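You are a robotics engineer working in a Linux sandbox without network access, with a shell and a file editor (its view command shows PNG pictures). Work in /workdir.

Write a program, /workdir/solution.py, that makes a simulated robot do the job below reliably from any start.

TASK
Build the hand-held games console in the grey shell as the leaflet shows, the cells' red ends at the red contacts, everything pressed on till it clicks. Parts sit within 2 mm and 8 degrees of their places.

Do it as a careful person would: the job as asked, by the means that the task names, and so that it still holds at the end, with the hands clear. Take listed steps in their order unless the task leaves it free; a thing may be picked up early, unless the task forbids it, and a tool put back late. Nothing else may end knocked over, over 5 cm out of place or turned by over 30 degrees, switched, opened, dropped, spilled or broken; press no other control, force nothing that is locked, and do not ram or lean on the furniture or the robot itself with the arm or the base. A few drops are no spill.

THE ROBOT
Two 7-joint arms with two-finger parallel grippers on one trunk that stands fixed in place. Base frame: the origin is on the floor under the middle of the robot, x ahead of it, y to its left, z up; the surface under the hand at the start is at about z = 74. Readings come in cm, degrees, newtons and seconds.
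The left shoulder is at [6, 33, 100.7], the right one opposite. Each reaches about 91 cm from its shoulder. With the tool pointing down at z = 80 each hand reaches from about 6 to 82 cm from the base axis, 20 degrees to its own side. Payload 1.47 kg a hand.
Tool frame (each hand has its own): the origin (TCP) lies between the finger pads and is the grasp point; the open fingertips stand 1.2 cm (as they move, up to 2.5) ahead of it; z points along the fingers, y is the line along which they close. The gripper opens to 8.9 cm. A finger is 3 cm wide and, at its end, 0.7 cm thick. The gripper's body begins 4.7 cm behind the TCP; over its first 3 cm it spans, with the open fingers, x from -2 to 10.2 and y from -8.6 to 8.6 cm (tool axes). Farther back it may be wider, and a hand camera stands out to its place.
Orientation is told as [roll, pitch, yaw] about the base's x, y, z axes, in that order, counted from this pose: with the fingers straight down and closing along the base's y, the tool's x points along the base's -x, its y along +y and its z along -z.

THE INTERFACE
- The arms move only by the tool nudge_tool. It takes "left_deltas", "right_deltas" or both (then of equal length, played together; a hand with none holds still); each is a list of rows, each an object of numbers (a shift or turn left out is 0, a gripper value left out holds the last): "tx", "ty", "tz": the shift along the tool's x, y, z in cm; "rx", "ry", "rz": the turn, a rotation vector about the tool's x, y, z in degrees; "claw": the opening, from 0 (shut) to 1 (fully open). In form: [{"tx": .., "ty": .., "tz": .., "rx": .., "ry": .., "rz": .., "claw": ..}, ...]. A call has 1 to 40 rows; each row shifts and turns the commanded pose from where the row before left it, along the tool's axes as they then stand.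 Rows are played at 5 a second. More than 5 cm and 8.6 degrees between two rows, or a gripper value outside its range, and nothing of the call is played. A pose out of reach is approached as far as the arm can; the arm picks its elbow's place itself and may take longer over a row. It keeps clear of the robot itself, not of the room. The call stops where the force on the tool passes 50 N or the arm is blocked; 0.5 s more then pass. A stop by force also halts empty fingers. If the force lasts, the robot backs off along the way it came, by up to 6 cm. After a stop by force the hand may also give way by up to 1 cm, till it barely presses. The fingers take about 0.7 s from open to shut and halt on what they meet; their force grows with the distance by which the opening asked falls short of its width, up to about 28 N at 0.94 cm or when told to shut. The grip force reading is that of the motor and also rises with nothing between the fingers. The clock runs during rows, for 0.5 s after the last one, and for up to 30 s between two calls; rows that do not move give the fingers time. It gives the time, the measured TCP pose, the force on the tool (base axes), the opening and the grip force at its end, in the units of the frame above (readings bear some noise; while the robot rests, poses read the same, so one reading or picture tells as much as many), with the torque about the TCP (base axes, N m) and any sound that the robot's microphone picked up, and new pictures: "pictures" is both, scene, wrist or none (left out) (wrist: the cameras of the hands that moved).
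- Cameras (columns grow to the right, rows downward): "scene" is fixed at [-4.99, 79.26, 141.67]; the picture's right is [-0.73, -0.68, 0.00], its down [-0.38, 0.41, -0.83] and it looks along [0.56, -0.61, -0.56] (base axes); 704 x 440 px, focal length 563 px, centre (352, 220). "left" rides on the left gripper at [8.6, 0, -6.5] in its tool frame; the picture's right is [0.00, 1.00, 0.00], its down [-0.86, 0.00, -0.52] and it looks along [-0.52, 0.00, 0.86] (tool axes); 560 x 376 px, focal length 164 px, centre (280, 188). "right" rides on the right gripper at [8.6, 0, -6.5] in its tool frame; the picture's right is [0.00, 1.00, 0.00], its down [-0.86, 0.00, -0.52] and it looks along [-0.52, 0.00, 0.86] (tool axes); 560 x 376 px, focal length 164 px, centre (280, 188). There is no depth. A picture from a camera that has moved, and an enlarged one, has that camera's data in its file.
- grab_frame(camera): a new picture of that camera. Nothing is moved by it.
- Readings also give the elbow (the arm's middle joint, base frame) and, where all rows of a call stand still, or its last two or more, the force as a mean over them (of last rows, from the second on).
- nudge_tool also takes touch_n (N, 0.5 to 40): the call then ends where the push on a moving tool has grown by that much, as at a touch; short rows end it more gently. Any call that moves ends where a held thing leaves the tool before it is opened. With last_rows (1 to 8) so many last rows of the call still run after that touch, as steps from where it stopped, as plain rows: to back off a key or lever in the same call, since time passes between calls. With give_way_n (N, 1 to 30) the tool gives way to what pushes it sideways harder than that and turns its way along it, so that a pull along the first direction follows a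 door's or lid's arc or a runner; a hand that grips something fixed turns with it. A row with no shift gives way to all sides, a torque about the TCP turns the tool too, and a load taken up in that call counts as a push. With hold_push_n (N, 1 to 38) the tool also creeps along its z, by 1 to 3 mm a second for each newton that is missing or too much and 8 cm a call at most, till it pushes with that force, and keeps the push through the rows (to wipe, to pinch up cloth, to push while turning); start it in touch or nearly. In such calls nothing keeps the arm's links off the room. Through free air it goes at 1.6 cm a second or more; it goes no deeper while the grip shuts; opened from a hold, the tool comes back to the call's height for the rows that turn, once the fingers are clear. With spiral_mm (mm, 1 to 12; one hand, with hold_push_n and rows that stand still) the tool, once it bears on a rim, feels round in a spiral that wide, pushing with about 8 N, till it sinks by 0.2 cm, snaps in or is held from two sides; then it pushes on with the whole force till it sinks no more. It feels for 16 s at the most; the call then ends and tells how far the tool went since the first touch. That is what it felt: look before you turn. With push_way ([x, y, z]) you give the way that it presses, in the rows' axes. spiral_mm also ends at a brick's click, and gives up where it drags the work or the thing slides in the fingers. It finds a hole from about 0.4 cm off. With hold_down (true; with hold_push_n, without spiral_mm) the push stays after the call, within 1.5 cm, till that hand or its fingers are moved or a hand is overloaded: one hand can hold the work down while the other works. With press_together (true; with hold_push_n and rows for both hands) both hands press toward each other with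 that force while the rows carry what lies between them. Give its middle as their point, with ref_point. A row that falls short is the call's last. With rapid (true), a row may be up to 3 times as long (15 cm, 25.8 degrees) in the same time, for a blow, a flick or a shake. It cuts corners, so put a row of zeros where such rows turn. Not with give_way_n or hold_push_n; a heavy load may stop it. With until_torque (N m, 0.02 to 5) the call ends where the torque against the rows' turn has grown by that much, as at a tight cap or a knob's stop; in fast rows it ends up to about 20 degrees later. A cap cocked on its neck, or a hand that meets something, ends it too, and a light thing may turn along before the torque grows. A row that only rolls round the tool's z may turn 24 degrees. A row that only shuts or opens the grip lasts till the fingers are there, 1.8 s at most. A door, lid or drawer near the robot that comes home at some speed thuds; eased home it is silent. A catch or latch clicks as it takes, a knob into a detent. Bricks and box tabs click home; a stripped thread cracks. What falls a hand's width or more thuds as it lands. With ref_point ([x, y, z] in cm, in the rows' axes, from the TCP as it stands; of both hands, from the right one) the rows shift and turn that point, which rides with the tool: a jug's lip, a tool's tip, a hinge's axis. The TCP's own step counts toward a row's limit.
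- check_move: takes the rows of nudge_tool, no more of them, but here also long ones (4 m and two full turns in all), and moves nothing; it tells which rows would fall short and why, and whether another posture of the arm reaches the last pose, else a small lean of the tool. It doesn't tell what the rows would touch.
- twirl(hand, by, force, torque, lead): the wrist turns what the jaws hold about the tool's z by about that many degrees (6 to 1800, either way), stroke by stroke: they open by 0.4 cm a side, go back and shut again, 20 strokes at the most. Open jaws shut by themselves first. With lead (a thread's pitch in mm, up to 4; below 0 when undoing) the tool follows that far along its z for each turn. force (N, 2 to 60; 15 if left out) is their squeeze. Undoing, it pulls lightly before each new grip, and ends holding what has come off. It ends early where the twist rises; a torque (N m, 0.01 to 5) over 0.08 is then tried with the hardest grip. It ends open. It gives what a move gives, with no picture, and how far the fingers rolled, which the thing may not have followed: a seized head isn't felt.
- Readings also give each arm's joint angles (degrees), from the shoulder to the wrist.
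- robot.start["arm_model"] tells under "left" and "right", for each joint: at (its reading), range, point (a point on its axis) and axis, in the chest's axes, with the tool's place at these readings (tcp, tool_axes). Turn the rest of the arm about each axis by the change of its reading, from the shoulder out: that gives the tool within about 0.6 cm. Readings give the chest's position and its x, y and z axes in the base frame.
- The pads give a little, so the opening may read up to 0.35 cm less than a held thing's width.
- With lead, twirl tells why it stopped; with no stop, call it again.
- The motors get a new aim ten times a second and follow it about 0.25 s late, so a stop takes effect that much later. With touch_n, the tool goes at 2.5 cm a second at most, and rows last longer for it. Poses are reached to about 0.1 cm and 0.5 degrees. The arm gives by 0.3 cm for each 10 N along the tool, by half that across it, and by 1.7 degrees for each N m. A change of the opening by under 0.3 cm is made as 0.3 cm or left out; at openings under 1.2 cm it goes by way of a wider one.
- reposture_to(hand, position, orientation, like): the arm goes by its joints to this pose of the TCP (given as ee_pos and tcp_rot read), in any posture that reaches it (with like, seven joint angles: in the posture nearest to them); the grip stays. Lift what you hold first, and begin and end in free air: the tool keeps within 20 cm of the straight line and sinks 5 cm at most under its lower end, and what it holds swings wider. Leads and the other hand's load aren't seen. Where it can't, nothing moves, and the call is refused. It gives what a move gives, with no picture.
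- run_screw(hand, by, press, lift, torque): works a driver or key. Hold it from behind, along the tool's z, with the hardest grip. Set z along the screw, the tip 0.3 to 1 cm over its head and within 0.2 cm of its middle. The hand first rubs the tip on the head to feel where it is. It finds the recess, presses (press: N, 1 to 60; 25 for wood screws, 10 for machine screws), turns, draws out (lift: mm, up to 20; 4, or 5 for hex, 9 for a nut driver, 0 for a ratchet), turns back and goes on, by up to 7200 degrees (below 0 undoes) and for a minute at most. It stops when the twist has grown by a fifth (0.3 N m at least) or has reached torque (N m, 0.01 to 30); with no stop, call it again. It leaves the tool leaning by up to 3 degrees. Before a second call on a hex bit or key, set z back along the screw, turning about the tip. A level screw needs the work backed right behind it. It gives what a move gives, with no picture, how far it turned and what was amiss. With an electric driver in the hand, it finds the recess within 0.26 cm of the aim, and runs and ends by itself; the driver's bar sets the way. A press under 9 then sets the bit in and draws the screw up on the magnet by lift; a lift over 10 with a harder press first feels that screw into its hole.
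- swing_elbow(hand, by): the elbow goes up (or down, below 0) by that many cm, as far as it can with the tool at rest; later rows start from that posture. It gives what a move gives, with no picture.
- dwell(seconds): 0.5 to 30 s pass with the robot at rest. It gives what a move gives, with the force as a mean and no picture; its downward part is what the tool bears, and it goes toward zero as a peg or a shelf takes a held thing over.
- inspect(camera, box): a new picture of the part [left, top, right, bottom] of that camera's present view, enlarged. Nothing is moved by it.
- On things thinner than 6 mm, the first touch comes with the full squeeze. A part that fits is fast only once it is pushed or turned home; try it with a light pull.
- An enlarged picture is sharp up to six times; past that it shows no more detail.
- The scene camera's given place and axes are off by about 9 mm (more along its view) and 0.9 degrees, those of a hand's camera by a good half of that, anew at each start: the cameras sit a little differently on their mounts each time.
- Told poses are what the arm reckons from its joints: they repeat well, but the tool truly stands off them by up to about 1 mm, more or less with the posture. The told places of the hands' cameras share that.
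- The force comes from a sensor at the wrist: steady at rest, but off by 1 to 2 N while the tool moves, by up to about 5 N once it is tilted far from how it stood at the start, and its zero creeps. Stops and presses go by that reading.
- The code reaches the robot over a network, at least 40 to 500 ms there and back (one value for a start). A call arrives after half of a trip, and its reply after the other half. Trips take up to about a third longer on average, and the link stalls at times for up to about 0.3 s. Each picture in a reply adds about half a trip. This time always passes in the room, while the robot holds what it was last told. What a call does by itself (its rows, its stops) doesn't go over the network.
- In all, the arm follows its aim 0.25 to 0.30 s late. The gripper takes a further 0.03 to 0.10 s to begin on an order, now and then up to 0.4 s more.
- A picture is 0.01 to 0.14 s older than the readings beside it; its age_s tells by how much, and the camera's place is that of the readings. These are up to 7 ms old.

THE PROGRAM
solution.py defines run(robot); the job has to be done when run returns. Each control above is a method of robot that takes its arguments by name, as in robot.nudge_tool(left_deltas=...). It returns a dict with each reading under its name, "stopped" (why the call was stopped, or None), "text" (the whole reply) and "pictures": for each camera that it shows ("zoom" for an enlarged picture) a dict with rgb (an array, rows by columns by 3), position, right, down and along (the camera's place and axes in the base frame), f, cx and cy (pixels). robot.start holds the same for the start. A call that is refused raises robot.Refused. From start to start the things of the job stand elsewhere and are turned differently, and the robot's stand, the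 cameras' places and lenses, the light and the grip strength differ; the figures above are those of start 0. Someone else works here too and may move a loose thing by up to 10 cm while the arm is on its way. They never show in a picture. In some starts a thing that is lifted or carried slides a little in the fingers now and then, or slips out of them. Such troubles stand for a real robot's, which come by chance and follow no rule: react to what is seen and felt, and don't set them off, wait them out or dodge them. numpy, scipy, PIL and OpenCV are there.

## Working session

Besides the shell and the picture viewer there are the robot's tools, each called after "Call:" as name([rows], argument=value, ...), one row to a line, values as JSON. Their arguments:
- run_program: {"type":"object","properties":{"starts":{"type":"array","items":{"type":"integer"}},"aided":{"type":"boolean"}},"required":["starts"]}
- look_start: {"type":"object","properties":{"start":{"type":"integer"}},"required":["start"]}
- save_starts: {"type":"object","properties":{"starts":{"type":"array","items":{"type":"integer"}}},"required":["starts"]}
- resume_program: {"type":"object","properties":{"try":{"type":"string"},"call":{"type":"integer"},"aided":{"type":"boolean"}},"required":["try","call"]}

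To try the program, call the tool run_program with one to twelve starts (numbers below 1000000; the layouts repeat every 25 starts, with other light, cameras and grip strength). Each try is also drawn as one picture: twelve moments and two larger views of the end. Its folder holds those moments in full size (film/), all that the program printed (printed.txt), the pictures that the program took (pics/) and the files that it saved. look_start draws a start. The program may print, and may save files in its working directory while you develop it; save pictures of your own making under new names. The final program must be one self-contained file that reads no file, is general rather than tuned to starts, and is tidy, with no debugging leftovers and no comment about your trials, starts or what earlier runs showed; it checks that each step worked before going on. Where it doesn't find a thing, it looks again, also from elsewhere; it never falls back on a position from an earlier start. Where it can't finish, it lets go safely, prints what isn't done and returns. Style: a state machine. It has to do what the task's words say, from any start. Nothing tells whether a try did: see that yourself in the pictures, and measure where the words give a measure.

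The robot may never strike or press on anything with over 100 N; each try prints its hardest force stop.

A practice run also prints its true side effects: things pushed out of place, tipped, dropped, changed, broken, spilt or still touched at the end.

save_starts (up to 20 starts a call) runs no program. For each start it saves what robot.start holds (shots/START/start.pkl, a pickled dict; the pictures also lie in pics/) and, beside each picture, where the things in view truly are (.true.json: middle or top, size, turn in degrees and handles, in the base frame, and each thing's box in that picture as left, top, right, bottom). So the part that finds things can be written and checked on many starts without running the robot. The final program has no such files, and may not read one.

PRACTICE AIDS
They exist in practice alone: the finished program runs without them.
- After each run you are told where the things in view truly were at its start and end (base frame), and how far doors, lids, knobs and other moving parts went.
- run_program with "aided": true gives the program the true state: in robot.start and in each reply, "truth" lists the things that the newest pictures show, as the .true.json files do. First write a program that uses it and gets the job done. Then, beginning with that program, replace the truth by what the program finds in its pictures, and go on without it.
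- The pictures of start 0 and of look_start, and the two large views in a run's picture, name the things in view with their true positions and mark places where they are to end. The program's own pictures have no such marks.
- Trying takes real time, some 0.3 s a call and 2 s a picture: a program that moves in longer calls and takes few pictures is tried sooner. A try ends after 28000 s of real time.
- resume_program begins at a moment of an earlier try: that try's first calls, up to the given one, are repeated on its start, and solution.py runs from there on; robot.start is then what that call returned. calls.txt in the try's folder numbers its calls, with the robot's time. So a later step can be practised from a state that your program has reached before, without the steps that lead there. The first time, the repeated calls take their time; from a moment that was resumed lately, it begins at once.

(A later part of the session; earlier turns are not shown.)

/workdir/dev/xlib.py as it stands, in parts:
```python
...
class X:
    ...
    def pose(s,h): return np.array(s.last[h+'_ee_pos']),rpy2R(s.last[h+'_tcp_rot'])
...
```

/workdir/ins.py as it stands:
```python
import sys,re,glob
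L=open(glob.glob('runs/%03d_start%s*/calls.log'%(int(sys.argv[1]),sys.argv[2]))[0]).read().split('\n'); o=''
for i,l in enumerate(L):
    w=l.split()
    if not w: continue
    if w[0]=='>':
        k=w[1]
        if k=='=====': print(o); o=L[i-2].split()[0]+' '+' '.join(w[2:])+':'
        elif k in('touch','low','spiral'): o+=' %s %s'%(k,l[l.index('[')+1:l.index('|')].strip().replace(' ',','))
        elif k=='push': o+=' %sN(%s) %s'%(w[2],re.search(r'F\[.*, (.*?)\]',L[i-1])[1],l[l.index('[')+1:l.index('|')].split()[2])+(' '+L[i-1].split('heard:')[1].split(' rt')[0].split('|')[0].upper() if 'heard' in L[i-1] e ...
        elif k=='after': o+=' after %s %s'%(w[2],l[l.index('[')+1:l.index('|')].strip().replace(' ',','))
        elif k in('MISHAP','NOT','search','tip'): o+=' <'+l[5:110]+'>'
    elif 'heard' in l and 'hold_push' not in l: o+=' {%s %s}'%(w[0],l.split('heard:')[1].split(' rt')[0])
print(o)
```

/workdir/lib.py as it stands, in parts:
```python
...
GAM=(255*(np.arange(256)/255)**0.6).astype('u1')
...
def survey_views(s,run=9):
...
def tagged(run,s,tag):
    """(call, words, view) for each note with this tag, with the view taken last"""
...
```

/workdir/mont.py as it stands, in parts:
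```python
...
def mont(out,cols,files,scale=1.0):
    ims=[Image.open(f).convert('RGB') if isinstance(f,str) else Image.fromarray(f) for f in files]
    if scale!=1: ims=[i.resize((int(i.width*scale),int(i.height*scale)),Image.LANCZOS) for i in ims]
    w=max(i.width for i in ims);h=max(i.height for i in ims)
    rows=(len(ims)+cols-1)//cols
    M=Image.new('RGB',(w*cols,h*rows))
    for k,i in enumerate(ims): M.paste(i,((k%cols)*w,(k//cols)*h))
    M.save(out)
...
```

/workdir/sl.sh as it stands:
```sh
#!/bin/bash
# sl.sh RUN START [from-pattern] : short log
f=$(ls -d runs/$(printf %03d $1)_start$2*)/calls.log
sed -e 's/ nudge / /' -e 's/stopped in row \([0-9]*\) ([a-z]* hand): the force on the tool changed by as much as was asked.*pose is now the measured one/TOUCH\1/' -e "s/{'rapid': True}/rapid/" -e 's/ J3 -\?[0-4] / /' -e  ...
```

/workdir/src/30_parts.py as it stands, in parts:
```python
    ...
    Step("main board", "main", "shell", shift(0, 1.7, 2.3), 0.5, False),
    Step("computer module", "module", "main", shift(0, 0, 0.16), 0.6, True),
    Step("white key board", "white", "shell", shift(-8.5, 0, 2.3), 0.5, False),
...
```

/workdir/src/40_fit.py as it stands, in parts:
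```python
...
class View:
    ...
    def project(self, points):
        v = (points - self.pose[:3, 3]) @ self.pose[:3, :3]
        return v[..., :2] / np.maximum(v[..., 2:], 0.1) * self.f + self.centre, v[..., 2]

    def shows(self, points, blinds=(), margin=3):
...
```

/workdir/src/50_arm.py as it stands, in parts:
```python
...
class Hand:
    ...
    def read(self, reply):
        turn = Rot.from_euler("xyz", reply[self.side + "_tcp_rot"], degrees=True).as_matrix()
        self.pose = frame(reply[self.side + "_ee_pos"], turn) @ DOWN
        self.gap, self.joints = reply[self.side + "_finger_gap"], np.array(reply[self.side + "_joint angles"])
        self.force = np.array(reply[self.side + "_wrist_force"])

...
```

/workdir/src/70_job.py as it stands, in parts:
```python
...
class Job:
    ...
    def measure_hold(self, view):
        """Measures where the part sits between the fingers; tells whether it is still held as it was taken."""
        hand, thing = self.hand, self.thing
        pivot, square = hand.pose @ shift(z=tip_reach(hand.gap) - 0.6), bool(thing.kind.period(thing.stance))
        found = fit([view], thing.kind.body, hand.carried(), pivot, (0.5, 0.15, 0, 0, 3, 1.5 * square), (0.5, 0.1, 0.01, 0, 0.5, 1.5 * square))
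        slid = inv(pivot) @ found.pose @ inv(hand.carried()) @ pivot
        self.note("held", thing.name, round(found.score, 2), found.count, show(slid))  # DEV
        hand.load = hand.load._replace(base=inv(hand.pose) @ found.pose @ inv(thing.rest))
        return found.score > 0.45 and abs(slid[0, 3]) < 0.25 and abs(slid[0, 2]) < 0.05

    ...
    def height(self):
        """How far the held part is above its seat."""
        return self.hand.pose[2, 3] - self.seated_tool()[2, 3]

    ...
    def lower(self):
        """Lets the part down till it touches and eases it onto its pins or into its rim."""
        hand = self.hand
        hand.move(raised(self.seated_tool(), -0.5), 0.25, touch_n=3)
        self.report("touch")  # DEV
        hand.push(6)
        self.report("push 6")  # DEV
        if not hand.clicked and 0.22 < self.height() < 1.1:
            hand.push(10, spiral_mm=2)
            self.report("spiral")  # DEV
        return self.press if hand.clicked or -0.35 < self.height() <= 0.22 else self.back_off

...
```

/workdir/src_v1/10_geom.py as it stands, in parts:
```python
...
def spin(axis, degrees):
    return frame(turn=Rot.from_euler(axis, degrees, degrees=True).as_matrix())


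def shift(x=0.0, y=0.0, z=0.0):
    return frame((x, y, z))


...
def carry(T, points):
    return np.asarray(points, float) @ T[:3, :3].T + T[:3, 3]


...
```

View /workdir/runs/012_start0/film.png

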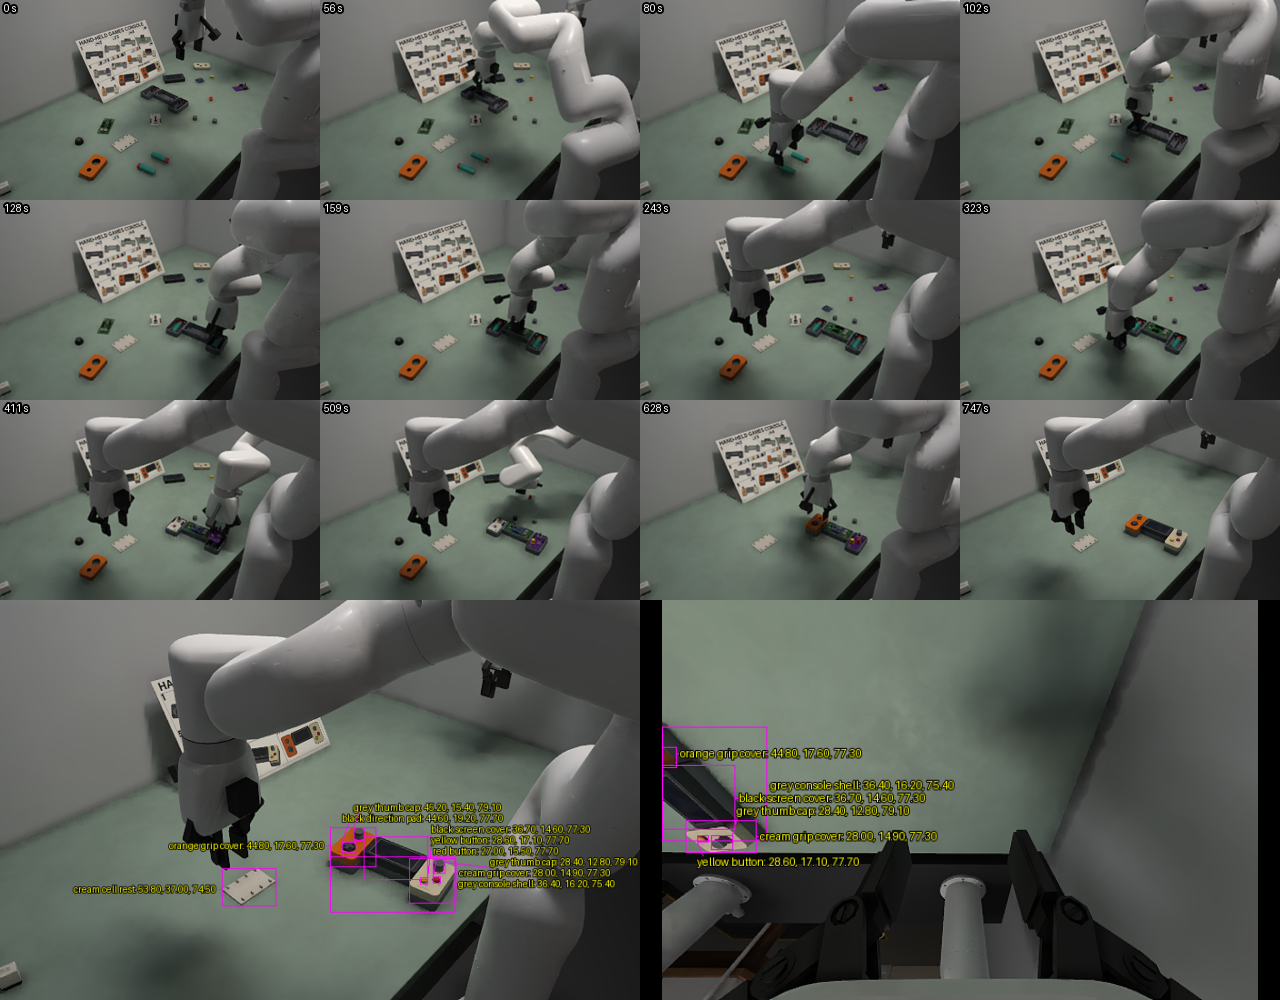

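```bash
cd /workdir && for s in 6 9 0; do echo "--- $s"; python ins.py 12 $s | grep -v stage; done
```

```text
--- 6

> shell left:
#38 left cell seat left 0.4: low -0.02,0.00,1.25 touch -0.01,0.01,-0.65 13N(10.4) -0.01  SNAP after 0.69 -0.01,-0.05,0.00
> right cell seat left 0.9: low -0.01,-0.04,1.30 touch 0.03,0.04,-0.65 13N(10.2) -0.01  SNAP after 0.7 -0.01,-0.06,0.00
#97 main board seat left 0.4: touch -0.08,-0.05,0.03 6N(4.7) -0.01 14N(12.9) -0.01 2N(2.7) 0.01 after 0.63 -0.04,-0.03,0.00
#132 computer module seat left 0.8: touch -0.03,0.08,0.25 6N(5.8) 0.23 spiral -0.02,0.24,0.20 14N(13.7) 0.19 24N(23.4) 0.08  SNAP 2N(2.5) 0.08 after 0.54 -0.04,0.20,0.00
> white key board seat left 0.5: touch -0.04,-0.04,0.05 6N(5.7) 0.02 14N(12.0) 0.01 2N(0.8) 0.03 after 0.5 -0.01,0.02,0.00
> purple key board seat right 0.5: touch -0.09,-0.04,0.54 6N(4.9) 0.47 spiral -0.04,-0.11,-0.03 14N(12.1) -0.04 2N(1.9) -0.03 after 0.54 0.05,0.03,0.00
#218 yellow button seat left 0.8: touch 0.03,0.12,0.08 6N(5.6) -0.03  SNAP 2N(2.7) -0.02 after 0.68 0.03,-0.02,0.00
#257 red button seat right 0.9: touch -0.03,0.02,0.16 6N(5.7) 0.02  SNAP 2N(2.2) 0.02 after 0.76 0.03,-0.02,0.00
> direction pad seat left 0.6: touch -0.03,0.03,0.18 6N(6.6) 0.17 14N(14.0) 0.15 24N(25.2) 0.03  SNAP 2N(2.5) 0.03 after 0.65 -0.04,-0.02,0.00
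#316 orange grip cover seat left 0.6: touch 0.04,-0.03,0.42 6N(5.5) 0.37 spiral 0.05,0.14,0.37 touch -0.04,-0.06,0.41 6N(5.5) 0.37 spiral 0.08,0.14,0.36
#349 orange grip cover seat right 1.4: touch -0.11,0.01,0.17 6N(6.0) 0.12 14N(14.3) 0.10 24N(22.8) -0.04  SNAP 2N(2.0) -0.03 after 0.74 -0.06,0.01,0.00
#388 cream grip cover seat right 0.7: touch -0.07,0.02,0.18 6N(5.1) 0.15 14N(14.5) 0.08 24N(23.5) 0.00  SNAP 2N(3.4) 0.00 after 0.58 0.05,0.02,0.00
> screen cover seat right 0.7: touch 0.03,0.07,2.03 6N(6.2) 2.00
#438 screen cover seat left 0.8: touch 0.02,-0.01,0.16 6N(5.7) 0.13 14N(12.7) 0.13 24N(24.7) -0.02  SNAP 2N(0.5) -0.01 after 0.78 -0.05,0.01,0.00
> left thumb cap seat right 0.7: touch 0.05,0.04,0.17 6N(6.9) 0.13 14N(13.2) 0.01  SNAP 2N(1.7) 0.02 after 0.51 0.02,0.02,0.00
> right thumb cap seat left 1.8: touch 0.03,0.01,0.12 6N(5.1) 0.09 14N(15.4) -0.02  SNAP 2N(2.5) -0.02 after 0.7 -0.03,0.01,-0.00
--- 9

> shell left:
#38 left cell seat left 0.3: low 0.03,0.03,1.27 touch 0.11,-0.04,-0.70 13N(12.6) -0.01  SNAP after 0.75 0.04,0.01,0.00
> right cell seat left 0.6: low 0.07,-0.01,1.25 touch 0.06,-0.13,-0.65 13N(12.3) -0.05  SNAP after 0.72 -0.04,-0.04,0.00
> main board seat left 0.5: touch -0.02,0.03,0.07 6N(3.8) 0.04 14N(13.6) 0.01 2N(2.5) 0.03 after 0.66 -0.05,-0.00,0.00
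> computer module seat right 0.9: touch 0.02,0.08,0.26 6N(5.0) 0.24 spiral 0.09,0.03,0.24 touch -0.02,0.08,0.28 6N(4.9) 0.26 spiral 0.09,0.06,0.23
#136 computer module seat left 1.3: touch -0.03,0.03,0.29 6N(4.5) 0.26 spiral 0.13,-0.04,0.23 touch -0.00,0.06,0.26 6N(6.4) 0.23 spiral 0.16,-0.05,0.21 14N(12.6) 0.20 24N(24.5) 0.11  SNAP 2N(3.1) 0.10 after 0.52 -0.07,-0.01,0.00
> white key board seat left 0.7: touch -0.03,0.02,0.01 6N(5.5) 0.01 14N(14.5) -0.01 2N(1.5) 0.03 after 0.6 0.01,0.04,0.00
> purple key board seat left 0.9: touch 0.02,-0.04,0.03 6N(5.1) -0.00 14N(12.8) 0.01 2N(1.4) 0.02 after 0.55 -0.03,0.05,0.00
#228 yellow button seat right 0.5: touch 0.05,0.05,0.15 6N(6.0) 0.11 14N(14.4) 0.03  SNAP 2N(2.0) 0.04 after 0.69 -0.02,-0.04,0.00
#272 red button seat right 1.0: touch 0.03,0.04,0.15 6N(5.0) 0.02  SNAP 2N(3.8) 0.02 after 0.74 0.00,-0.02,0.00
> direction pad seat left 1.0: touch 0.07,-0.03,0.58 6N(5.4) 0.49 spiral 0.10,0.10,0.12 14N(13.9) 0.11 24N(24.7) -0.01  SNAP 2N(0.8) -0.01 after 0.71 -0.03,0.01,0.00
#335 orange grip cover seat left 0.9: touch 0.03,-0.00,0.14 6N(5.2) 0.12 14N(13.6) 0.09 24N(22.5) -0.04  SNAP 2N(0.9) -0.03 after 0.78 -0.01,-0.02,0.00
#371 cream grip cover seat left 0.6: touch 0.01,0.12,0.17 6N(6.1) 0.14 14N(13.2) 0.13 24N(23.1) -0.00  SNAP 2N(1.1) 0.04 after 0.6 0.02,-0.04,0.00
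#409 screen cover seat right 0.5: touch 0.03,-0.06,0.17 6N(5.4) 0.15 14N(12.3) 0.11 24N(23.5) -0.02  SNAP 2N(1.9) 0.01 after 0.74 -0.06,0.03,0.00
> left thumb cap seat left 0.5: touch -0.03,-0.02,0.11 6N(5.0) 0.08 14N(14.0) 0.00  SNAP 2N(3.4) 0.01 after 0.57 -0.02,-0.02,0.00
#465 right thumb cap seat left 0.5: touch 0.05,0.06,0.13 6N(6.3) 0.11 14N(14.9) -0.01  SNAP 2N(3.5) 0.01 after 0.76 -0.01,0.01,-0.00
--- 0

> shell left:
#38 left cell seat left 0.4: low 0.01,-0.02,1.22 touch -0.05,-0.08,-0.59 13N(12.5) 0.10  SNAP after 0.69 -0.01,-0.01,0.00
> right cell seat left 1.1: low 0.01,-0.02,1.24 touch 0.02,-0.07,-0.59 13N(13.0) 0.08  SNAP after 0.72 0.02,0.04,0.00
> main board seat left 0.3: touch 0.11,0.00,0.04 6N(4.3) 0.03 14N(14.5) 0.00 2N(4.2) 0.02 after 0.79 0.06,-0.02,0.00
> computer module seat right 1.3: touch 0.05,-0.04,0.25 6N(6.6) 0.23 spiral -0.07,-0.22,0.25 touch 0.03,-0.02,0.28 6N(6.8) 0.23 spiral -0.09,-0.24,0.24
#136 computer module seat left 0.8: touch 0.01,-0.09,0.27 6N(6.2) 0.24 spiral -0.17,0.07,0.26 touch 0.01,0.04,0.27 6N(6.2) 0.25 spiral -0.17,0.15,0.24
#169 computer module seat left 3.7: touch -0.03,0.00,0.25 6N(4.0) 0.23 spiral -0.15,0.08,0.23 touch -0.02,0.01,0.27 6N(6.0) 0.21 14N(13.1) 0.12  SNAP 2N(2.5) 0.13 after 0.59 0.01,-0.02,0.00
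> white key board seat left 0.9: touch -0.01,-0.00,0.01 6N(6.3) 0.01 14N(13.9) 0.01 2N(1.9) 0.01 after 0.75 -0.02,-0.05,0.00
> purple key board seat right 1.0: touch 0.02,-0.04,0.04 6N(5.2) 0.02 14N(14.0) 0.02 2N(2.9) 0.02 after 0.71 0.01,-0.02,0.00
#257 yellow button seat right 1.0: touch 0.09,-0.01,0.14 6N(5.6) 0.11 14N(14.9) -0.01  SNAP 2N(2.6) 0.00 after 0.66 0.05,0.03,0.00
#294 red button seat right 1.4: touch 0.03,0.02,0.18 6N(5.4) 0.15 14N(13.6) 0.02  SNAP 2N(2.9) 0.02 after 0.74 0.02,0.03,0.00
> direction pad seat left 0.5: touch 0.03,0.02,0.18 6N(5.7) 0.16 14N(14.2) 0.13 24N(24.9) 0.05  SNAP 2N(2.1) 0.08 after 0.72 0.02,-0.02,0.00
> orange grip cover seat left 0.7:
#359 orange grip cover seat left 0.4: touch 0.04,-0.01,0.15 6N(6.4) 0.12 14N(14.5) 0.11 24N(24.7) 0.00  SNAP 2N(2.2) 0.01 after 0.75 -0.01,0.02,0.00
> cream grip cover seat right 0.8: touch 0.05,-0.02,0.17 6N(6.7) 0.15 14N(13.5) 0.13 24N(22.9) 0.01  SNAP 2N(2.9) 0.01 after 0.77 0.00,-0.03,0.00
> screen cover seat right 1.1: touch 0.00,0.07,0.15 6N(5.4) 0.13 14N(13.5) 0.13 24N(24.6) -0.00  SNAP 2N(2.6) 0.02 after 0.79 0.05,0.02,-0.00
> left thumb cap seat left 0.5: touch 0.05,-0.06,0.14 6N(6.0) 0.12 14N(14.5) -0.02  SNAP 2N(2.7) 0.05 after 0.75 -0.02,0.02,0.00
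> right thumb cap seat left 0.5: touch -0.00,-0.03,0.13 6N(7.0) 0.11 14N(15.7) 0.01  SNAP 2N(2.6) 0.02 after 0.79 -0.00,-0.00,0.00
```

```bash
cd /workdir && ./sl.sh 12 6 | sed -n '/^#316 /,/^#349 /p' | cut -c1-200; echo; ./sl.sh 12 6 | sed -n '/screen cover seat right/,/PUT ASIDE/p' | cut -c1-200; echo;  ./sl.sh 12 0 | sed -n '/orange grip cover seat left 0.7/,/PUT ASIDE/p' | cut -c1-200
```

```text
#316 t563.8  l n4 [51.96 28.14 79.68] [0.5 27.8 90.4] F[0.1 0.4 -0.1] g7.13/0 J7 -125 
   > choose at 316
   > ===== orange grip cover seat left 0.6
#317 t565.3  l n3 [51.92 28.14 83.08] [0.5 27.8 90.5] F[0.0 0.6 -0.2] g7.13/0 J7 -121 
#318 t567.1 repos  l n0 [52.03 28.03 82.62] [-0.1 -0.1 90.3] F[0.2 0.4 0.0] g7.13/0 J7 -84 
#319 t568.3  l n2 [52.03 28.0 80.74] [-0.1 -0.1 89.8] F[0.4 0.2 -0.4] g7.13/0 J7 -84 
   > relocate orange [(u 0.84 0.67) (u 0.68 0.63) (u 0.85 0.67)] [-0.01 0.07 -0.00 | 0.0 -0.0 0.2]
#321 t570.4  l n3 [51.94 27.98 79.41] [0.3 0.2 90.3] F[0.2 0.3 -0.2] g7.13/0 J7 -84 
#322 t572.6 touch_n: 6 l n7 [51.97 27.96 76.64] [-0.1 -0.1 90.2] F[0.3 0.2 -0.2] g7.13/0 J7 -84 
#323 t574.4  l n1 [51.97 27.96 76.65] [-0.1 -0.1 90.2] F[0.2 0.2 -0.1] g5.59/28 J7 -84 
#324 t575.8  l n3 [52.08 27.95 78.15] [-0.1 -0.1 90.2] F[0.3 0.3 -0.1] g5.59/28 J7 -84 
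#325 t577.2  l n3 [51.99 27.93 80.53] [-0.1 -0.1 90.2] F[-0.1 0.1 -0.1] g5.59/28 J7 -84 
#326 t580.7 repos  l n0 [34.8 12.69 84.14] [-0.1 0.0 -170.3] F[0.1 0.0 -0.7] g5.59/28 J7 44 
   > held orange 0.62 212 [-0.12 -0.03 0.00 | 0.0 0.1 0.3]
   > shell 0.47 1266 [0.04 0.05 0.00 | -0.0 -0.0 0.1]
#328 t583.2  l n5 [34.97 12.73 82.68] [-0.1 0.0 -169.8] F[0.3 0.2 -0.6] g5.59/28 J7 45 
   > held orange 0.65 212 [-0.04 -0.00 -0.00 | -0.0 -0.7 0.1]
   > shell 0.47 1021 [-0.01 -0.02 -0.00 | 0.0 0.0 -0.1]
#330 t585.3  l n3 [34.96 12.69 81.77] [-0.4 0.4 -169.8] F[0.1 0.3 -0.4] g5.59/28 J7 46 
#331 t588.5 touch_n: 3 l n14 [35.01 12.64 79.37] [0.1 0.6 -169.9] F[-0.4 0.6 0.8] g5.59/28 J7 46 stopped in row 12 (left hand): the force on the tool changed by as much as was asked; the commanded pos
   > touch [0.04 -0.03 0.42 | 0.0 -0.2 0.0]
#332 t590.3 hold_push_n: 6 l n5 [35.03 12.65 79.32] [0.1 0.8 -169.9] F[-1.4 0.5 5.5] g5.59/29 J7 46 
   > push 6 [0.03 0.00 0.37 | 0.2 -0.2 0.0]
#333 t607.4 hold_push_n: 10 spiral_mm: 2 l n5 [35.16 12.66 79.32] [0.3 1.0 -170.9] F[-0.1 2.3 7.8] g5.59/27 J3 5 J7 45 the left tool went since the first touch: [0.12 -0.01 -0.01]
   > spiral [0.05 0.14 0.37 | 0.4 -0.4 -1.0]
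   > BACK OFF
#334 t610.8  l n13 [35.03 12.65 83.76] [0.0 0.4 -169.9] F[-0.2 0.4 -0.5] g5.59/28 J3 5 J7 45 
#335 t611.8  l n1 [35.04 12.65 84.14] [0.0 0.4 -169.9] F[0.1 0.4 -0.3] g5.59/28 J3 5 J7 44 
   > held orange 0.67 212 [0.23 0.04 0.01 | -0.0 0.0 -0.5]
   > shell 0.49 1195 [0.13 0.07 0.00 | -0.0 -0.0 0.6]
#337 t614.4  l n5 [34.87 12.73 82.62] [-0.3 0.8 -169.9] F[-0.1 0.7 -0.2] g5.59/28 J3 5 J7 46 
   > held orange 0.7 212 [-0.02 0.00 0.00 | -0.0 -0.5 0.1]
   > shell 0.48 997 [-0.03 0.00 -0.00 | 0.0 -0.0 -0.0]
#339 t616.6  l n3 [34.79 12.47 81.82] [0.1 1.0 -169.5] F[-0.2 0.3 -0.7] g5.59/28 J3 6 J7 46 
#340 t619.8 touch_n: 3 l n14 [34.82 12.63 79.37] [0.2 1.0 -169.4] F[-0.5 0.3 0.4] g5.59/28 J3 6 J7 47 stopped in row 12 (left hand): the force on the tool changed by as much as was asked; the commande
   > touch [-0.04 -0.06 0.41 | -0.1 -0.3 0.3]
#341 t621.7 hold_push_n: 6 l n5 [34.86 12.61 79.33] [-0.1 1.2 -169.5] F[-2.1 1.6 5.5] g5.59/28 J3 6 J7 48 
   > push 6 [-0.03 -0.02 0.37 | 0.1 -0.0 0.2]
#342 t638.8 hold_push_n: 10 spiral_mm: 2 l n5 [35.02 12.53 79.32] [-0.1 1.5 -169.5] F[-1.3 2.8 8.0] g5.59/28 J3 7 J7 48 the left tool went since the first touch: [0.16 -0.07 -0.02]
   > spiral [0.08 0.14 0.36 | 0.4 -0.0 0.2]
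   > BACK OFF
#343 t642.2  l n13 [34.97 12.53 83.78] [-0.1 1.4 -169.6] F[-0.1 0.4 -0.1] g5.59/28 J3 7 J7 46 
   > PUT ASIDE [48.00 20.00 74.00 | -0.0 -0.0 -90.0]
#344 t644.1 repos  l n0 [47.94 20.02 82.11] [-0.1 0.7 -180.0] F[0.0 0.2 -0.2] g5.59/28 J7 17 
#345 t645.3  l n2 [47.88 19.98 80.23] [0.0 1.5 -179.9] F[-0.2 0.6 -0.4] g5.59/28 J7 18 
#346 t647.3 touch_n: 4 l n6 [47.87 19.99 77.42] [-0.4 1.2 -179.9] F[-0.3 0.4 -0.6] g5.59/28 J7 18 
#347 t649.1 touch_n: 3 l n6 [47.93 20.0 76.99] [-0.1 0.9 -179.9] F[-0.1 0.2 0.1] g5.59/27 J7 17 stopped in row 5 (left hand): the force on the tool changed by as much as was asked; the commanded pose 
   > set down at 0.3329994404684413
#348 t650.3  l n1 [47.92 20.01 76.99] [-0.1 0.9 -179.9] F[-0.1 0.4 0.0] g7.13/0 J7 17 
#349 t651.9  l n4 [47.89 20.0 80.03] [-0.1 0.9 -179.9] F[0.0 0.5 0.2] g7.13/0 J7 17 

   > ===== screen cover seat right 0.7
#411 t761.6 repos  r n0 [66.83 -31.68 82.6] [0.0 -0.3 114.8] F[0.8 -0.1 -1.1] g6.21/0 J3 -12 J7 61 
#412 t762.8  r n2 [66.82 -31.66 80.76] [-0.1 0.4 115.4] F[0.4 -0.5 -1.0] g7.31/0 J3 -12 J7 60 
   > relocate screen [(u 0.91 0.74) (u 0.91 0.74)] [0.08 -0.10 0.00 | 0.0 -0.0 0.0]
#414 t764.9  r n3 [66.82 -31.56 79.21] [-0.1 -0.1 114.9] F[0.3 -0.4 -1.1] g7.31/0 J3 -12 J7 60 
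#415 t767.0 touch_n: 6 r n6 [66.87 -31.53 76.71] [0.4 0.0 114.9] F[0.1 -0.4 -1.0] g7.31/0 J3 -11 J7 60 
#416 t769.1  r n1 [66.87 -31.54 76.73] [0.3 0.0 114.9] F[0.3 -0.3 -1.0] g5.80/28 J3 -11 J7 60 
#417 t770.3  r n2 [66.85 -31.52 78.19] [0.4 0.0 114.9] F[0.4 -0.5 -1.5] g5.80/28 J3 -12 J7 61 
#418 t771.8  r n3 [66.85 -31.58 80.63] [0.4 0.0 114.9] F[0.2 -0.3 -1.8] g5.80/28 J3 -12 J7 61 
#419 t775.0 repos  r n0 [38.22 4.86 83.39] [0.3 -0.1 -79.2] F[0.5 -0.1 -1.6] g5.80/27 J3 -10 J7 -53 
   > held screen 0.52 473 [0.24 -0.14 0.01 | -0.0 2.3 -1.0]
   > shell 0.75 294 [0.10 0.05 -0.00 | 0.0 0.0 -0.0]
#421 t777.7  r n5 [38.48 4.56 81.93] [0.0 -2.2 -79.8] F[0.5 -0.5 -1.6] g5.80/28 J3 -10 J7 -52 
   > held screen 0.53 472 [0.01 0.00 0.00 | -0.0 0.3 -0.2]
   > shell 0.7 296 [-0.01 -0.01 0.00 | 0.0 -0.0 -0.1]
#423 t780.0  r n3 [38.51 4.56 81.1] [0.3 -2.6 -79.8] F[0.3 -0.3 -1.7] g5.80/28 J3 -10 J7 -51 
#424 t781.3 touch_n: 3 r n11 [38.54 4.59 81.08] [0.3 -2.7 -80.3] F[0.2 -0.5 -0.5] g5.80/28 J3 -10 J7 -51 stopped in row 3 (right hand): the force on the tool changed by as much as was asked; the comma
   > touch [0.03 0.07 2.03 | -0.0 -0.1 -0.0]
#425 t783.1 hold_push_n: 6 r n5 [38.54 4.58 81.05] [0.3 -3.2 -80.4] F[0.3 -0.8 6.2] g5.80/28 J3 -10 J7 -50 
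   > push 6 [0.07 0.07 2.00 | -0.0 -0.6 -0.1]
   > BACK OFF
#426 t785.2  r n6 [38.47 4.49 83.08] [0.5 -2.5 -80.4] F[0.3 -0.3 -1.9] g5.80/28 J3 -10 J7 -50 
#427 t786.2  r n1 [38.43 4.66 83.36] [0.5 -2.5 -79.9] F[0.3 -0.4 -1.8] g5.80/28 J3 -10 J7 -51 
   > held screen 0.54 473 [0.00 -0.01 -0.00 | -0.0 -0.0 0.0]
   > shell 0.76 330 [0.03 0.03 -0.00 | 0.0 -0.0 0.2]
#429 t788.8  r n5 [38.46 4.54 81.91] [0.4 -2.6 -80.4] F[0.3 -0.4 -1.7] g5.80/28 J3 -9 J7 -50 
   > held screen 0.53 473 [-0.53 0.02 0.01 | -0.0 2.5 -0.8]
#431 t790.3  r n1 [38.45 4.55 81.94] [0.4 -2.6 -80.4] F[0.2 -0.5 -1.7] g5.80/28 J3 -9 J7 -50 
   > PUT ASIDE [52.00 2.00 74.00 | -0.0 -0.0 -120.0]

   > ===== orange grip cover seat left 0.7
#343 t574.4 repos  l n0 [51.71 52.04 82.68] [-0.1 -0.2 -70.5] F[0.8 0.5 -0.1] g3.25/0 J7 86 
#344 t575.4  l n2 [51.77 51.99 80.7] [0.2 0.1 -70.5] F[0.8 0.4 -0.7] g7.05/0 J7 86 
   > relocate orange [(u 0.86 0.73) (u 0.67 0.61) (u 0.86 0.73)] [0.03 0.07 -0.00 | 0.0 0.0 -0.7]
#346 t577.0  l n3 [51.8 52.04 79.32] [0.2 0.0 -71.0] F[1.2 0.5 -0.3] g7.05/0 J7 86 
#347 t578.8 touch_n: 6 l n6 [51.72 52.15 76.7] [-0.3 -0.2 -71.5] F[0.9 0.2 -0.5] g7.05/0 J7 85 
#348 t580.6  l n1 [51.72 52.15 76.69] [-0.3 -0.2 -71.5] F[0.7 0.2 -0.2] g5.59/28 J7 85 
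#349 t581.8  l n3 [51.75 52.18 78.21] [-0.3 -0.2 -71.5] F[1.1 0.2 -0.7] g5.59/28 J7 85 
#350 t582.8  l n2 [51.73 52.16 80.63] [-0.3 -0.2 -71.5] F[1.0 0.5 -0.7] g5.59/28 J7 85 
#351 t586.5 repos  l n0 [44.61 17.25 84.21] [-0.2 -0.2 98.2] F[1.3 0.2 -0.1] g5.59/28 J3 7 J7 -59 
   > held orange 0.42 223 [0.54 0.09 0.01 | -0.0 2.3 -1.6]
#353 t587.4  l n1 [44.62 17.29 84.21] [-0.2 -0.2 98.3] F[1.3 0.6 -0.6] g5.59/28 J3 7 J7 -59 
   > PUT ASIDE [58.00 20.00 74.00 | 0.0 0.0 180.0]
```

```bash
cd /workdir && for f in runs/01[01]*/calls.log; do echo "== $f $(grep -c 'held ' $f)"; grep -B4 "left the tool" $f | grep -v inspe | sed -e 's/stopped in/STOP/' | cut -c1-170; done; echo; cat runs/012*/calls.log | grep "> held" | awk '{print $3,$4,$6,$7,$8,$11,$12}' | sort | tr -d '[]' | awk '{k=$1; if(k!=p){printf "\n%s:",k; p=k}; printf " (%s %s %s %s %s)",$2,$3,$4,$6,$7}' | cut -c1-900
```

```text
== runs/010_start0/calls.log 5
#79 t165.5 nudge  l n1 [67.12, 35.57, 76.73] [0.0, 0.2, 126.2] F[0.3, 0.3, 0.0] g3.41/27 J3 15 J7 -48  rt1.1
   > grasp off [0.00 -0.01 -0.04 | 0.0 0.2 -0.4]
#80 t166.5 nudge  l n2 [67.09, 35.61, 78.19] [0.0, 0.2, 126.2] F[0.1, 0.4, -0.6] g3.41/28 J3 15 J7 -48  rt1.4
   > -- insert
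#81 t169.6 nudge {'rapid': True} l n14 [36.55, 14.65, 82.69] [-0.1, 0.2, -168.3] F[-0.1, 0.4, -0.6] g0.00/22 J3 26 J7 39 STOP row 13 (left hand): the held thing left the 
== runs/010_start1/calls.log 2
== runs/010_start3/calls.log 1
#28 t59.1 nudge  l n1 [65.3, 13.9, 76.86] [0.1, -0.1, 179.2] F[-0.4, 0.3, 0.4] g5.80/28 J3 -6 J7 13  rt2.5
   > grasp off [0.01 -0.00 0.01 | -0.1 -0.1 -0.0]
#29 t60.1 nudge  l n2 [65.26, 13.93, 78.32] [0.1, -0.2, 179.2] F[0.0, 0.1, -1.4] g5.80/28 J3 -6 J7 14  rt2.2
   > -- set_down
#30 t61.9 nudge {'rapid': True} l n14 [55.28, 10.69, 83.98] [-0.1, 0.1, 152.6] F[-0.3, 0.7, -0.3] g0.00/23 J3 -1 J7 -3 STOP row 6 (left hand): the held thing left the too
== runs/010_start4/calls.log 2
== runs/011_start1/calls.log 28
== runs/011_start4/calls.log 28
== runs/011_start6/calls.log 6
== runs/011_start7/calls.log 30
#276 t508.7 nudge {'touch_n': 6} r n6 [46.6, -15.46, 76.79] [0.2, -14.2, -34.1] F[-0.7, -0.2, 0.3] g3.03/0 J3 124 J7 -133 hardest press of base, trunk or arm so far: 170 
#277 t509.8 nudge  r n1 [46.6, -15.47, 76.82] [0.2, -14.2, -34.0] F[-1.2, -0.7, 1.0] g1.53/28 J3 124 J7 -133 hardest press of base, trunk or arm so far: 170 N rt1.5
   > grasp off [-0.01 -0.07 -0.03 | -0.2 -0.2 0.1]
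#278 t511.1 nudge  r n2 [46.59, -15.42, 78.27] [0.2, -14.2, -34.1] F[-0.7, -0.1, -0.1] g1.53/0 J3 120 J7 -131 hardest press of base, trunk or arm so far: 170 N rt2.2
#279 t512.1 nudge {'rapid': True} r n18 [46.5, -15.45, 79.02] [0.3, -14.2, -34.0] F[-0.7, -0.3, 0.1] g0.00/23 J3 117 J7 -131 hardest press of base, trunk or arm so far: 1
   > MISHAP STOP row 1 (right hand): the held thing left the tool; the commanded pose is now the measured one


cap: (0.63 -0.00 -0.00 0.0 0.0) (0.66 -0.00 0.00 0.2 -0.0) (0.68 -0.00 0.00 0.0 -0.0) (0.69 -0.01 -0.00 -0.0 0.0) (0.7 -0.02 -0.00 0.3 -0.0) (0.7 -0.08 -0.01 0.8 -0.0) (0.71 0.01 0.00 0.3 0.0) (0.73 -0.13 -0.00 0.0 -0.0) (0.74 0.00 0.00 0.2 0.0) (0.76 -0.07 -0.00 0.2 0.0) (0.77 -0.00 0.00 0.1 -0.0) (0.77 -0.04 -0.01 0.1 0.0) (0.78 0.00 0.00 0.1 0.0) (0.79 0.02 0.00 0.2 -0.0) (0.8 -0.06 -0.01 0.2 0.0) (0.81 0.00 0.00 0.3 0.0)
cell: (0.58 -0.01 0.01 0.4 -0.6) (0.66 0.02 -0.03 0.6 0.2) (0.68 -0.10 0.02 0.6 0.3) (0.68 0.08 -0.04 0.5 -0.2) (0.69 -0.00 -0.00 -0.0 -0.0) (0.69 0.00 0.02 0.1 -0.3) (0.71 -0.01 -0.00 -0.2 -0.1) (0.71 -0.01 0.01 -0.2 -0.1) (0.71 0.01 0.02 -0.4 0.8) (0.73 -0.09 -0.01 -0.5 -0.4) (0.74 -0.00 0.00 -0.1 -0.1) (0.76 -0.04 -0.02 -0.3 -0.9) (0.78 0.10 0.03 0.5 -0.4) (0.79 -0.00 -0.00 0.0 0.0) (0.79 -0.04 0.02 0.3 0.5) (0.8 0.01 -0.00 0.5 0.1)
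cream: (0.67 -0.05 0.00 -1.1 0.1) (0.67 -0.07 0.00 -0.5 -0.1) (0.67 0.00 0.01 -0.1 0.1) (0.67 0.02 -0.01 -0.0 0.1) (0.79 0.00 0.00 0.0 -0.1) (0.8 -0.06 0.01 -0.2 0.8) (0.81 -0.00 -0.00 0.0 -0.0) (0.81 -0.03 0.01 -0.5 -0.1)
main: (0.7 0.01 -0.00 0.1 -0.1) (0.72 -0.13 -0.02 -0.7 -0.1) (0.74 -0.06 -0.00 -0.7 -0.2) (0.74 0.00 0.00 0.1 0.1) (0.75 0.01 -0.00 0.3 0.0) (0.76 -0.06 0.00 -0.7 -0.1) (0.8 -0.03 0.00 -0.2 0.2) (0.81 -0.00 0.00 0.1 0.0)
module: (0.66 -0.00 0.00 0.0 0.3) (0.68 0.00 0.01 -0.5 0.0) (0.69 -0.01 0.02 -0.4 0.3) (0.69 -0.06 -0.00 -0.8 0.3) (0.69 0.01 0.02 -0.1 0.3) (0.7 0.00 -0.00 0.0 -0.1) (0.71 -0.00 0.01 -0.2 0.1) (0.71 -0.03 0.00 -0.4 0.1) (0.71 -0.07 -0.00 -0.9 0.0) (0.71 0.01 0.00 -0.1 -0.5) (0.72 0.01 0.00 0.1 0.0) (0.72 0.02 -0.00 1.0 0.2) (0.72 0.02 0.00 0.8 -0.1) (0.73 -0.00 -0.01 -0.2 -0.0) (0.74 -0.01 0.00 -0.2 0.2) (0.74 0.00 -0.00 -0.1 -0.1) (0.74 0.01 -0.01 0.2 -0.1) (0.77 -0.01 -0.01 -0.1 0.1) (0.77 -0.02 0.01 -0.3 0.0) (0.77 -0.03 0.00 -0.5 -0.4) (0.77 0.00 -0.00 0.2 -0.2) (0.77 0.00 -0.01 -0.1 -0.3) (0.77 0.00 0.01 0.3 0.1) (0.78 -0.03 -0.01 0.2 0.2) (0.79 -0.07 0.01 0.1 -0.4) (0.79 0.01 0.00 0.2 0.2) (0.81 -0.00 -0.01 -0.5 0.3) (0.82 0.01 -0.01 -0.4 0.2)
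orange: (0.42 0.54 0.09 2.3 -1.6) (0.61 0.08 0.01 1.8 0.4) (0.62 -0.12 -0.03 0.1 0.3) (0.65 -0.04 -0.00 -0.7 0.1) (0.65 0.01 0.01 0.4 -0.0) (0.66 -0.03 -0.01 -1.1 -0.1) (0.66 -0.03 0.01 -0.1 0.0) (0.66 0.05 0.00 -0.8 0.1) (0.67 0.23 0.04 0.0 -0.5) (0.69 0.00 0.00 -0.3 -0.1) (0.7 -0.02 0.00 -0.5 0.1) (0.73 -0.04 -0.00 0.4 -0.1) (0.74 0.00 -0.01 0.0 -0.0)
pad: (0.59 -0.05 0.00 0.2 -0.4) (0.62 0.00 -0.00 0.0 0.2) (0.62 0.00 -0.00 0.2 0.5) (0.65 -0.08 -0.00 0.1 -0.1) (0.66 0.00 0.00 -0.0 -0.2) (0.67 -0.05 0.00 -0.1 0.1) (0.68 -0.01 0.00 -0.0 -0.1) (0.7 -0.03 0.01 -0.1 0.0)
purple: (0.77 -0.01 0.00 0.1 -0.0) (0.77 -0.08 -0.00 -0.3 -0.2) (0.77 0.01 0.00 -0.0 0.0) (0.78 -0.07 -0.00 0.1 0.3) (0.79 0.00 -0.00 -0.0 -0.1) (0.8 -0.00 -0.00 -0.0 -0.0) (0.8 -0.06 -0.01 -0.4 -0.2) (0.81 0.01 -0.00 0.0 -0.0)
red: (0.71 -0.00 -0.01 0.1 -0.0) (0.73 0.00 -0.00 0.1 -0.0) (0.74 -0.00 0.00 0.3 -0.0) (0.76 0.00 0.00 0.0 0.0) (0.77 -0.02 0.00 -0.0 -0.0) (0.77 -0.04 0.00 0.1 -0.0) (0.81 -0.03 -0.01 0.0 -0.0) (0.85 0.01 0.00 0.0 0.0)
screen: (0.52 0.24 -0.14 2.3 -1.0) (0.53 -0.53 0.02 2.5 -0.8) (0.53 0.01 0.00 0.3 -0.2) (0.54 0.00 -0.01 -0.0 0.0) (0.75 -0.06 -0.00 -0.3 -0.1) (0.75 0.04 0.00 0.6 0.0) (0.79 -0.01 0.01 0.0 0.4) (0.79 -0.07 0.00 -0.1 -0.1) (0.79 0.01 0.00 0.1 -0.0) (0.79 0.01 0.00 0.4 0.0) (0.79 0.02 0.01 0.1 0.2) (0.8 0.00 -0.00 0.1 -0.0)
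white: (0.66 0.01 0.00 0.3 -0.0) (0.67 -0.04 -0.01 -0.4 0.1) (0.68 0.01 -0.00 -0.1 -0.0) (0.71 0.01 0.00 -0.1 -0.0) (0.72 -0.02 -0.01 -0.9 -0.5) (0.72 0.02 0.00 -0.6 0.0) (0.81 -0.00 0.00 -0.0 -0.0) (0.82 -0.00 -0.00 -0.0 0.2)
yellow: (0.62 -0.15 0.01 0.1 -0.0) (0.72 -0.00 -0.01 0.2 -0.0) (0.73 -0.05 -0.01 -0.1 -0.0) (0.73 0.01 -0.00 0.2 0.0) (0.79 0.00 0.00 0.0 -0.0) (0.8 -0.07 0.01 -0.1 -0.0) (0.81 -0.07 0.00 0.1 -0.0) (0.82 0.00 -0.00 0.2 -0.0)
```

```bash
cd /workdir && python - <<'E'
import re
def sub(f,a,b,n=1):
    s=open(f).read(); assert s.count(a)>=1,(f,a); open(f,'w').write(s.replace(a,b) if n==0 else s.replace(a,b,n))
sub('src/30_parts.py','shift(0, 0, 0.16), 0.6, True','shift(0, 0, 0.25), 0.5, True')
sub('src/70_job.py','0.22 < self.height()','0.26 < self.height()')
sub('src/70_job.py','self.height() <= 0.22','self.height() <= 0.26')
sub('src/70_job.py','return found.score > 0.45 and abs(slid[0, 3]) < 0.25 and abs(slid[0, 2]) < 0.05','return found.score > 0.5 and abs(slid[0, 3]) < 0.2 and abs(slid[0, 2]) < 0.035')
E
cat > dev/ed.py <<'E'
def sub(f,a,b,n=1):
    f='/workdir/src/'+f if not f.startswith('/') else f
    s=open(f).read(); assert s.count(a)>=1,(f,a); open(f,'w').write(s.replace(a,b) if n==0 else s.replace(a,b,n))
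E
cat mont.py; cat > t.py <<'E'
from lib import *
ims=[]
for s in (4,6,9,0):
    for n,w,v in tagged(12,s,'relocate')[:1]+tagged(12,s,'after')[:2]:
        ims.append(GAM[v.rgb])
mont(ims,'v/a.png',3,0.75) if mont.__code__.co_argcount>=4 else None
E
python t.py
```

```text
import sys
from PIL import Image
def mont(out,cols,files,scale=1.0):
    ims=[Image.open(f).convert('RGB') if isinstance(f,str) else Image.fromarray(f) for f in files]
    if scale!=1: ims=[i.resize((int(i.width*scale),int(i.height*scale)),Image.LANCZOS) for i in ims]
    w=max(i.width for i in ims);h=max(i.height for i in ims)
    rows=(len(ims)+cols-1)//cols
    M=Image.new('RGB',(w*cols,h*rows))
    for k,i in enumerate(ims): M.paste(i,((k%cols)*w,(k//cols)*h))
    M.save(out)
if __name__=='__main__':
    mont(sys.argv[1],int(sys.argv[2]),sys.argv[4:],float(sys.argv[3]))Traceback (most recent call last):
  File "/workdir/t.py", line 6, in <module>
    mont(ims,'v/a.png',3,0.75) if mont.__code__.co_argcount>=4 else None
    ~~~~^^^^^^^^^^^^^^^^^^^^^^
  File "/workdir/mont.py", line 4, in mont
    ims=[Image.open(f).convert('RGB') if isinstance(f,str) else Image.fromarray(f) for f in files]
                                                                                            ^^^^^
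TypeError: 'int' object is not iterable
```

```bash
cd /workdir && cat > t.py <<'E'
from lib import *
ims=[]
for s in (1,3,4,6,7,9,10,11):
    V,T=survey_views(s); t=[t for t in T if t['name']=='grey console shell'][0]
    yaw=[t[k] for k in t if 'turn' in k or 'yaw' in k][0]
    B=shift(*t['centre'][:2],75.3)@spin('z',yaw)
    x,y=np.meshgrid(np.linspace(-12,12,480),np.linspace(5.5,-5.5,220)); P=carry(B,np.c_[x.ravel(),y.ravel(),0*x.ravel()])
    v=max(V,key=lambda v:v.shows(P[::50]).mean()-norm(v.pose[:2,3]-B[:2,3])/200)
    uv=v.project(P)[0].reshape(220,480,2).astype('f')
    ims.append(GAM[cv2.remap(v.rgb,uv,None,cv2.INTER_CUBIC)])
mont('v/a.png',2,ims)
E
python t.py; ls shots; ls shots/1/pics; python - <<'E'
import pickle
L=pickle.load(open('/workdir/runs/012_start4/log.pkl','rb'))
print([r['truth'][0] for n,k,r in L[:3] if isinstance(r,dict) and r.get('truth')][:1])
E
```

```text
0
1
10
11
2
3
4
5
6
7
8
9
000_left.json
000_left.png
000_left.true.json
000_right.json
000_right.png
000_right.true.json
000_scene.json
000_scene.png
000_scene.true.json
[{'name': 'grey console shell', 'centre': [66.8, 13.0, 75.4], 'size': [22.6, 9.2, 2.8], 'yaw': -90.0, 'tilt': 0, 'foot_top_z': [74.0, 76.8]}]
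```

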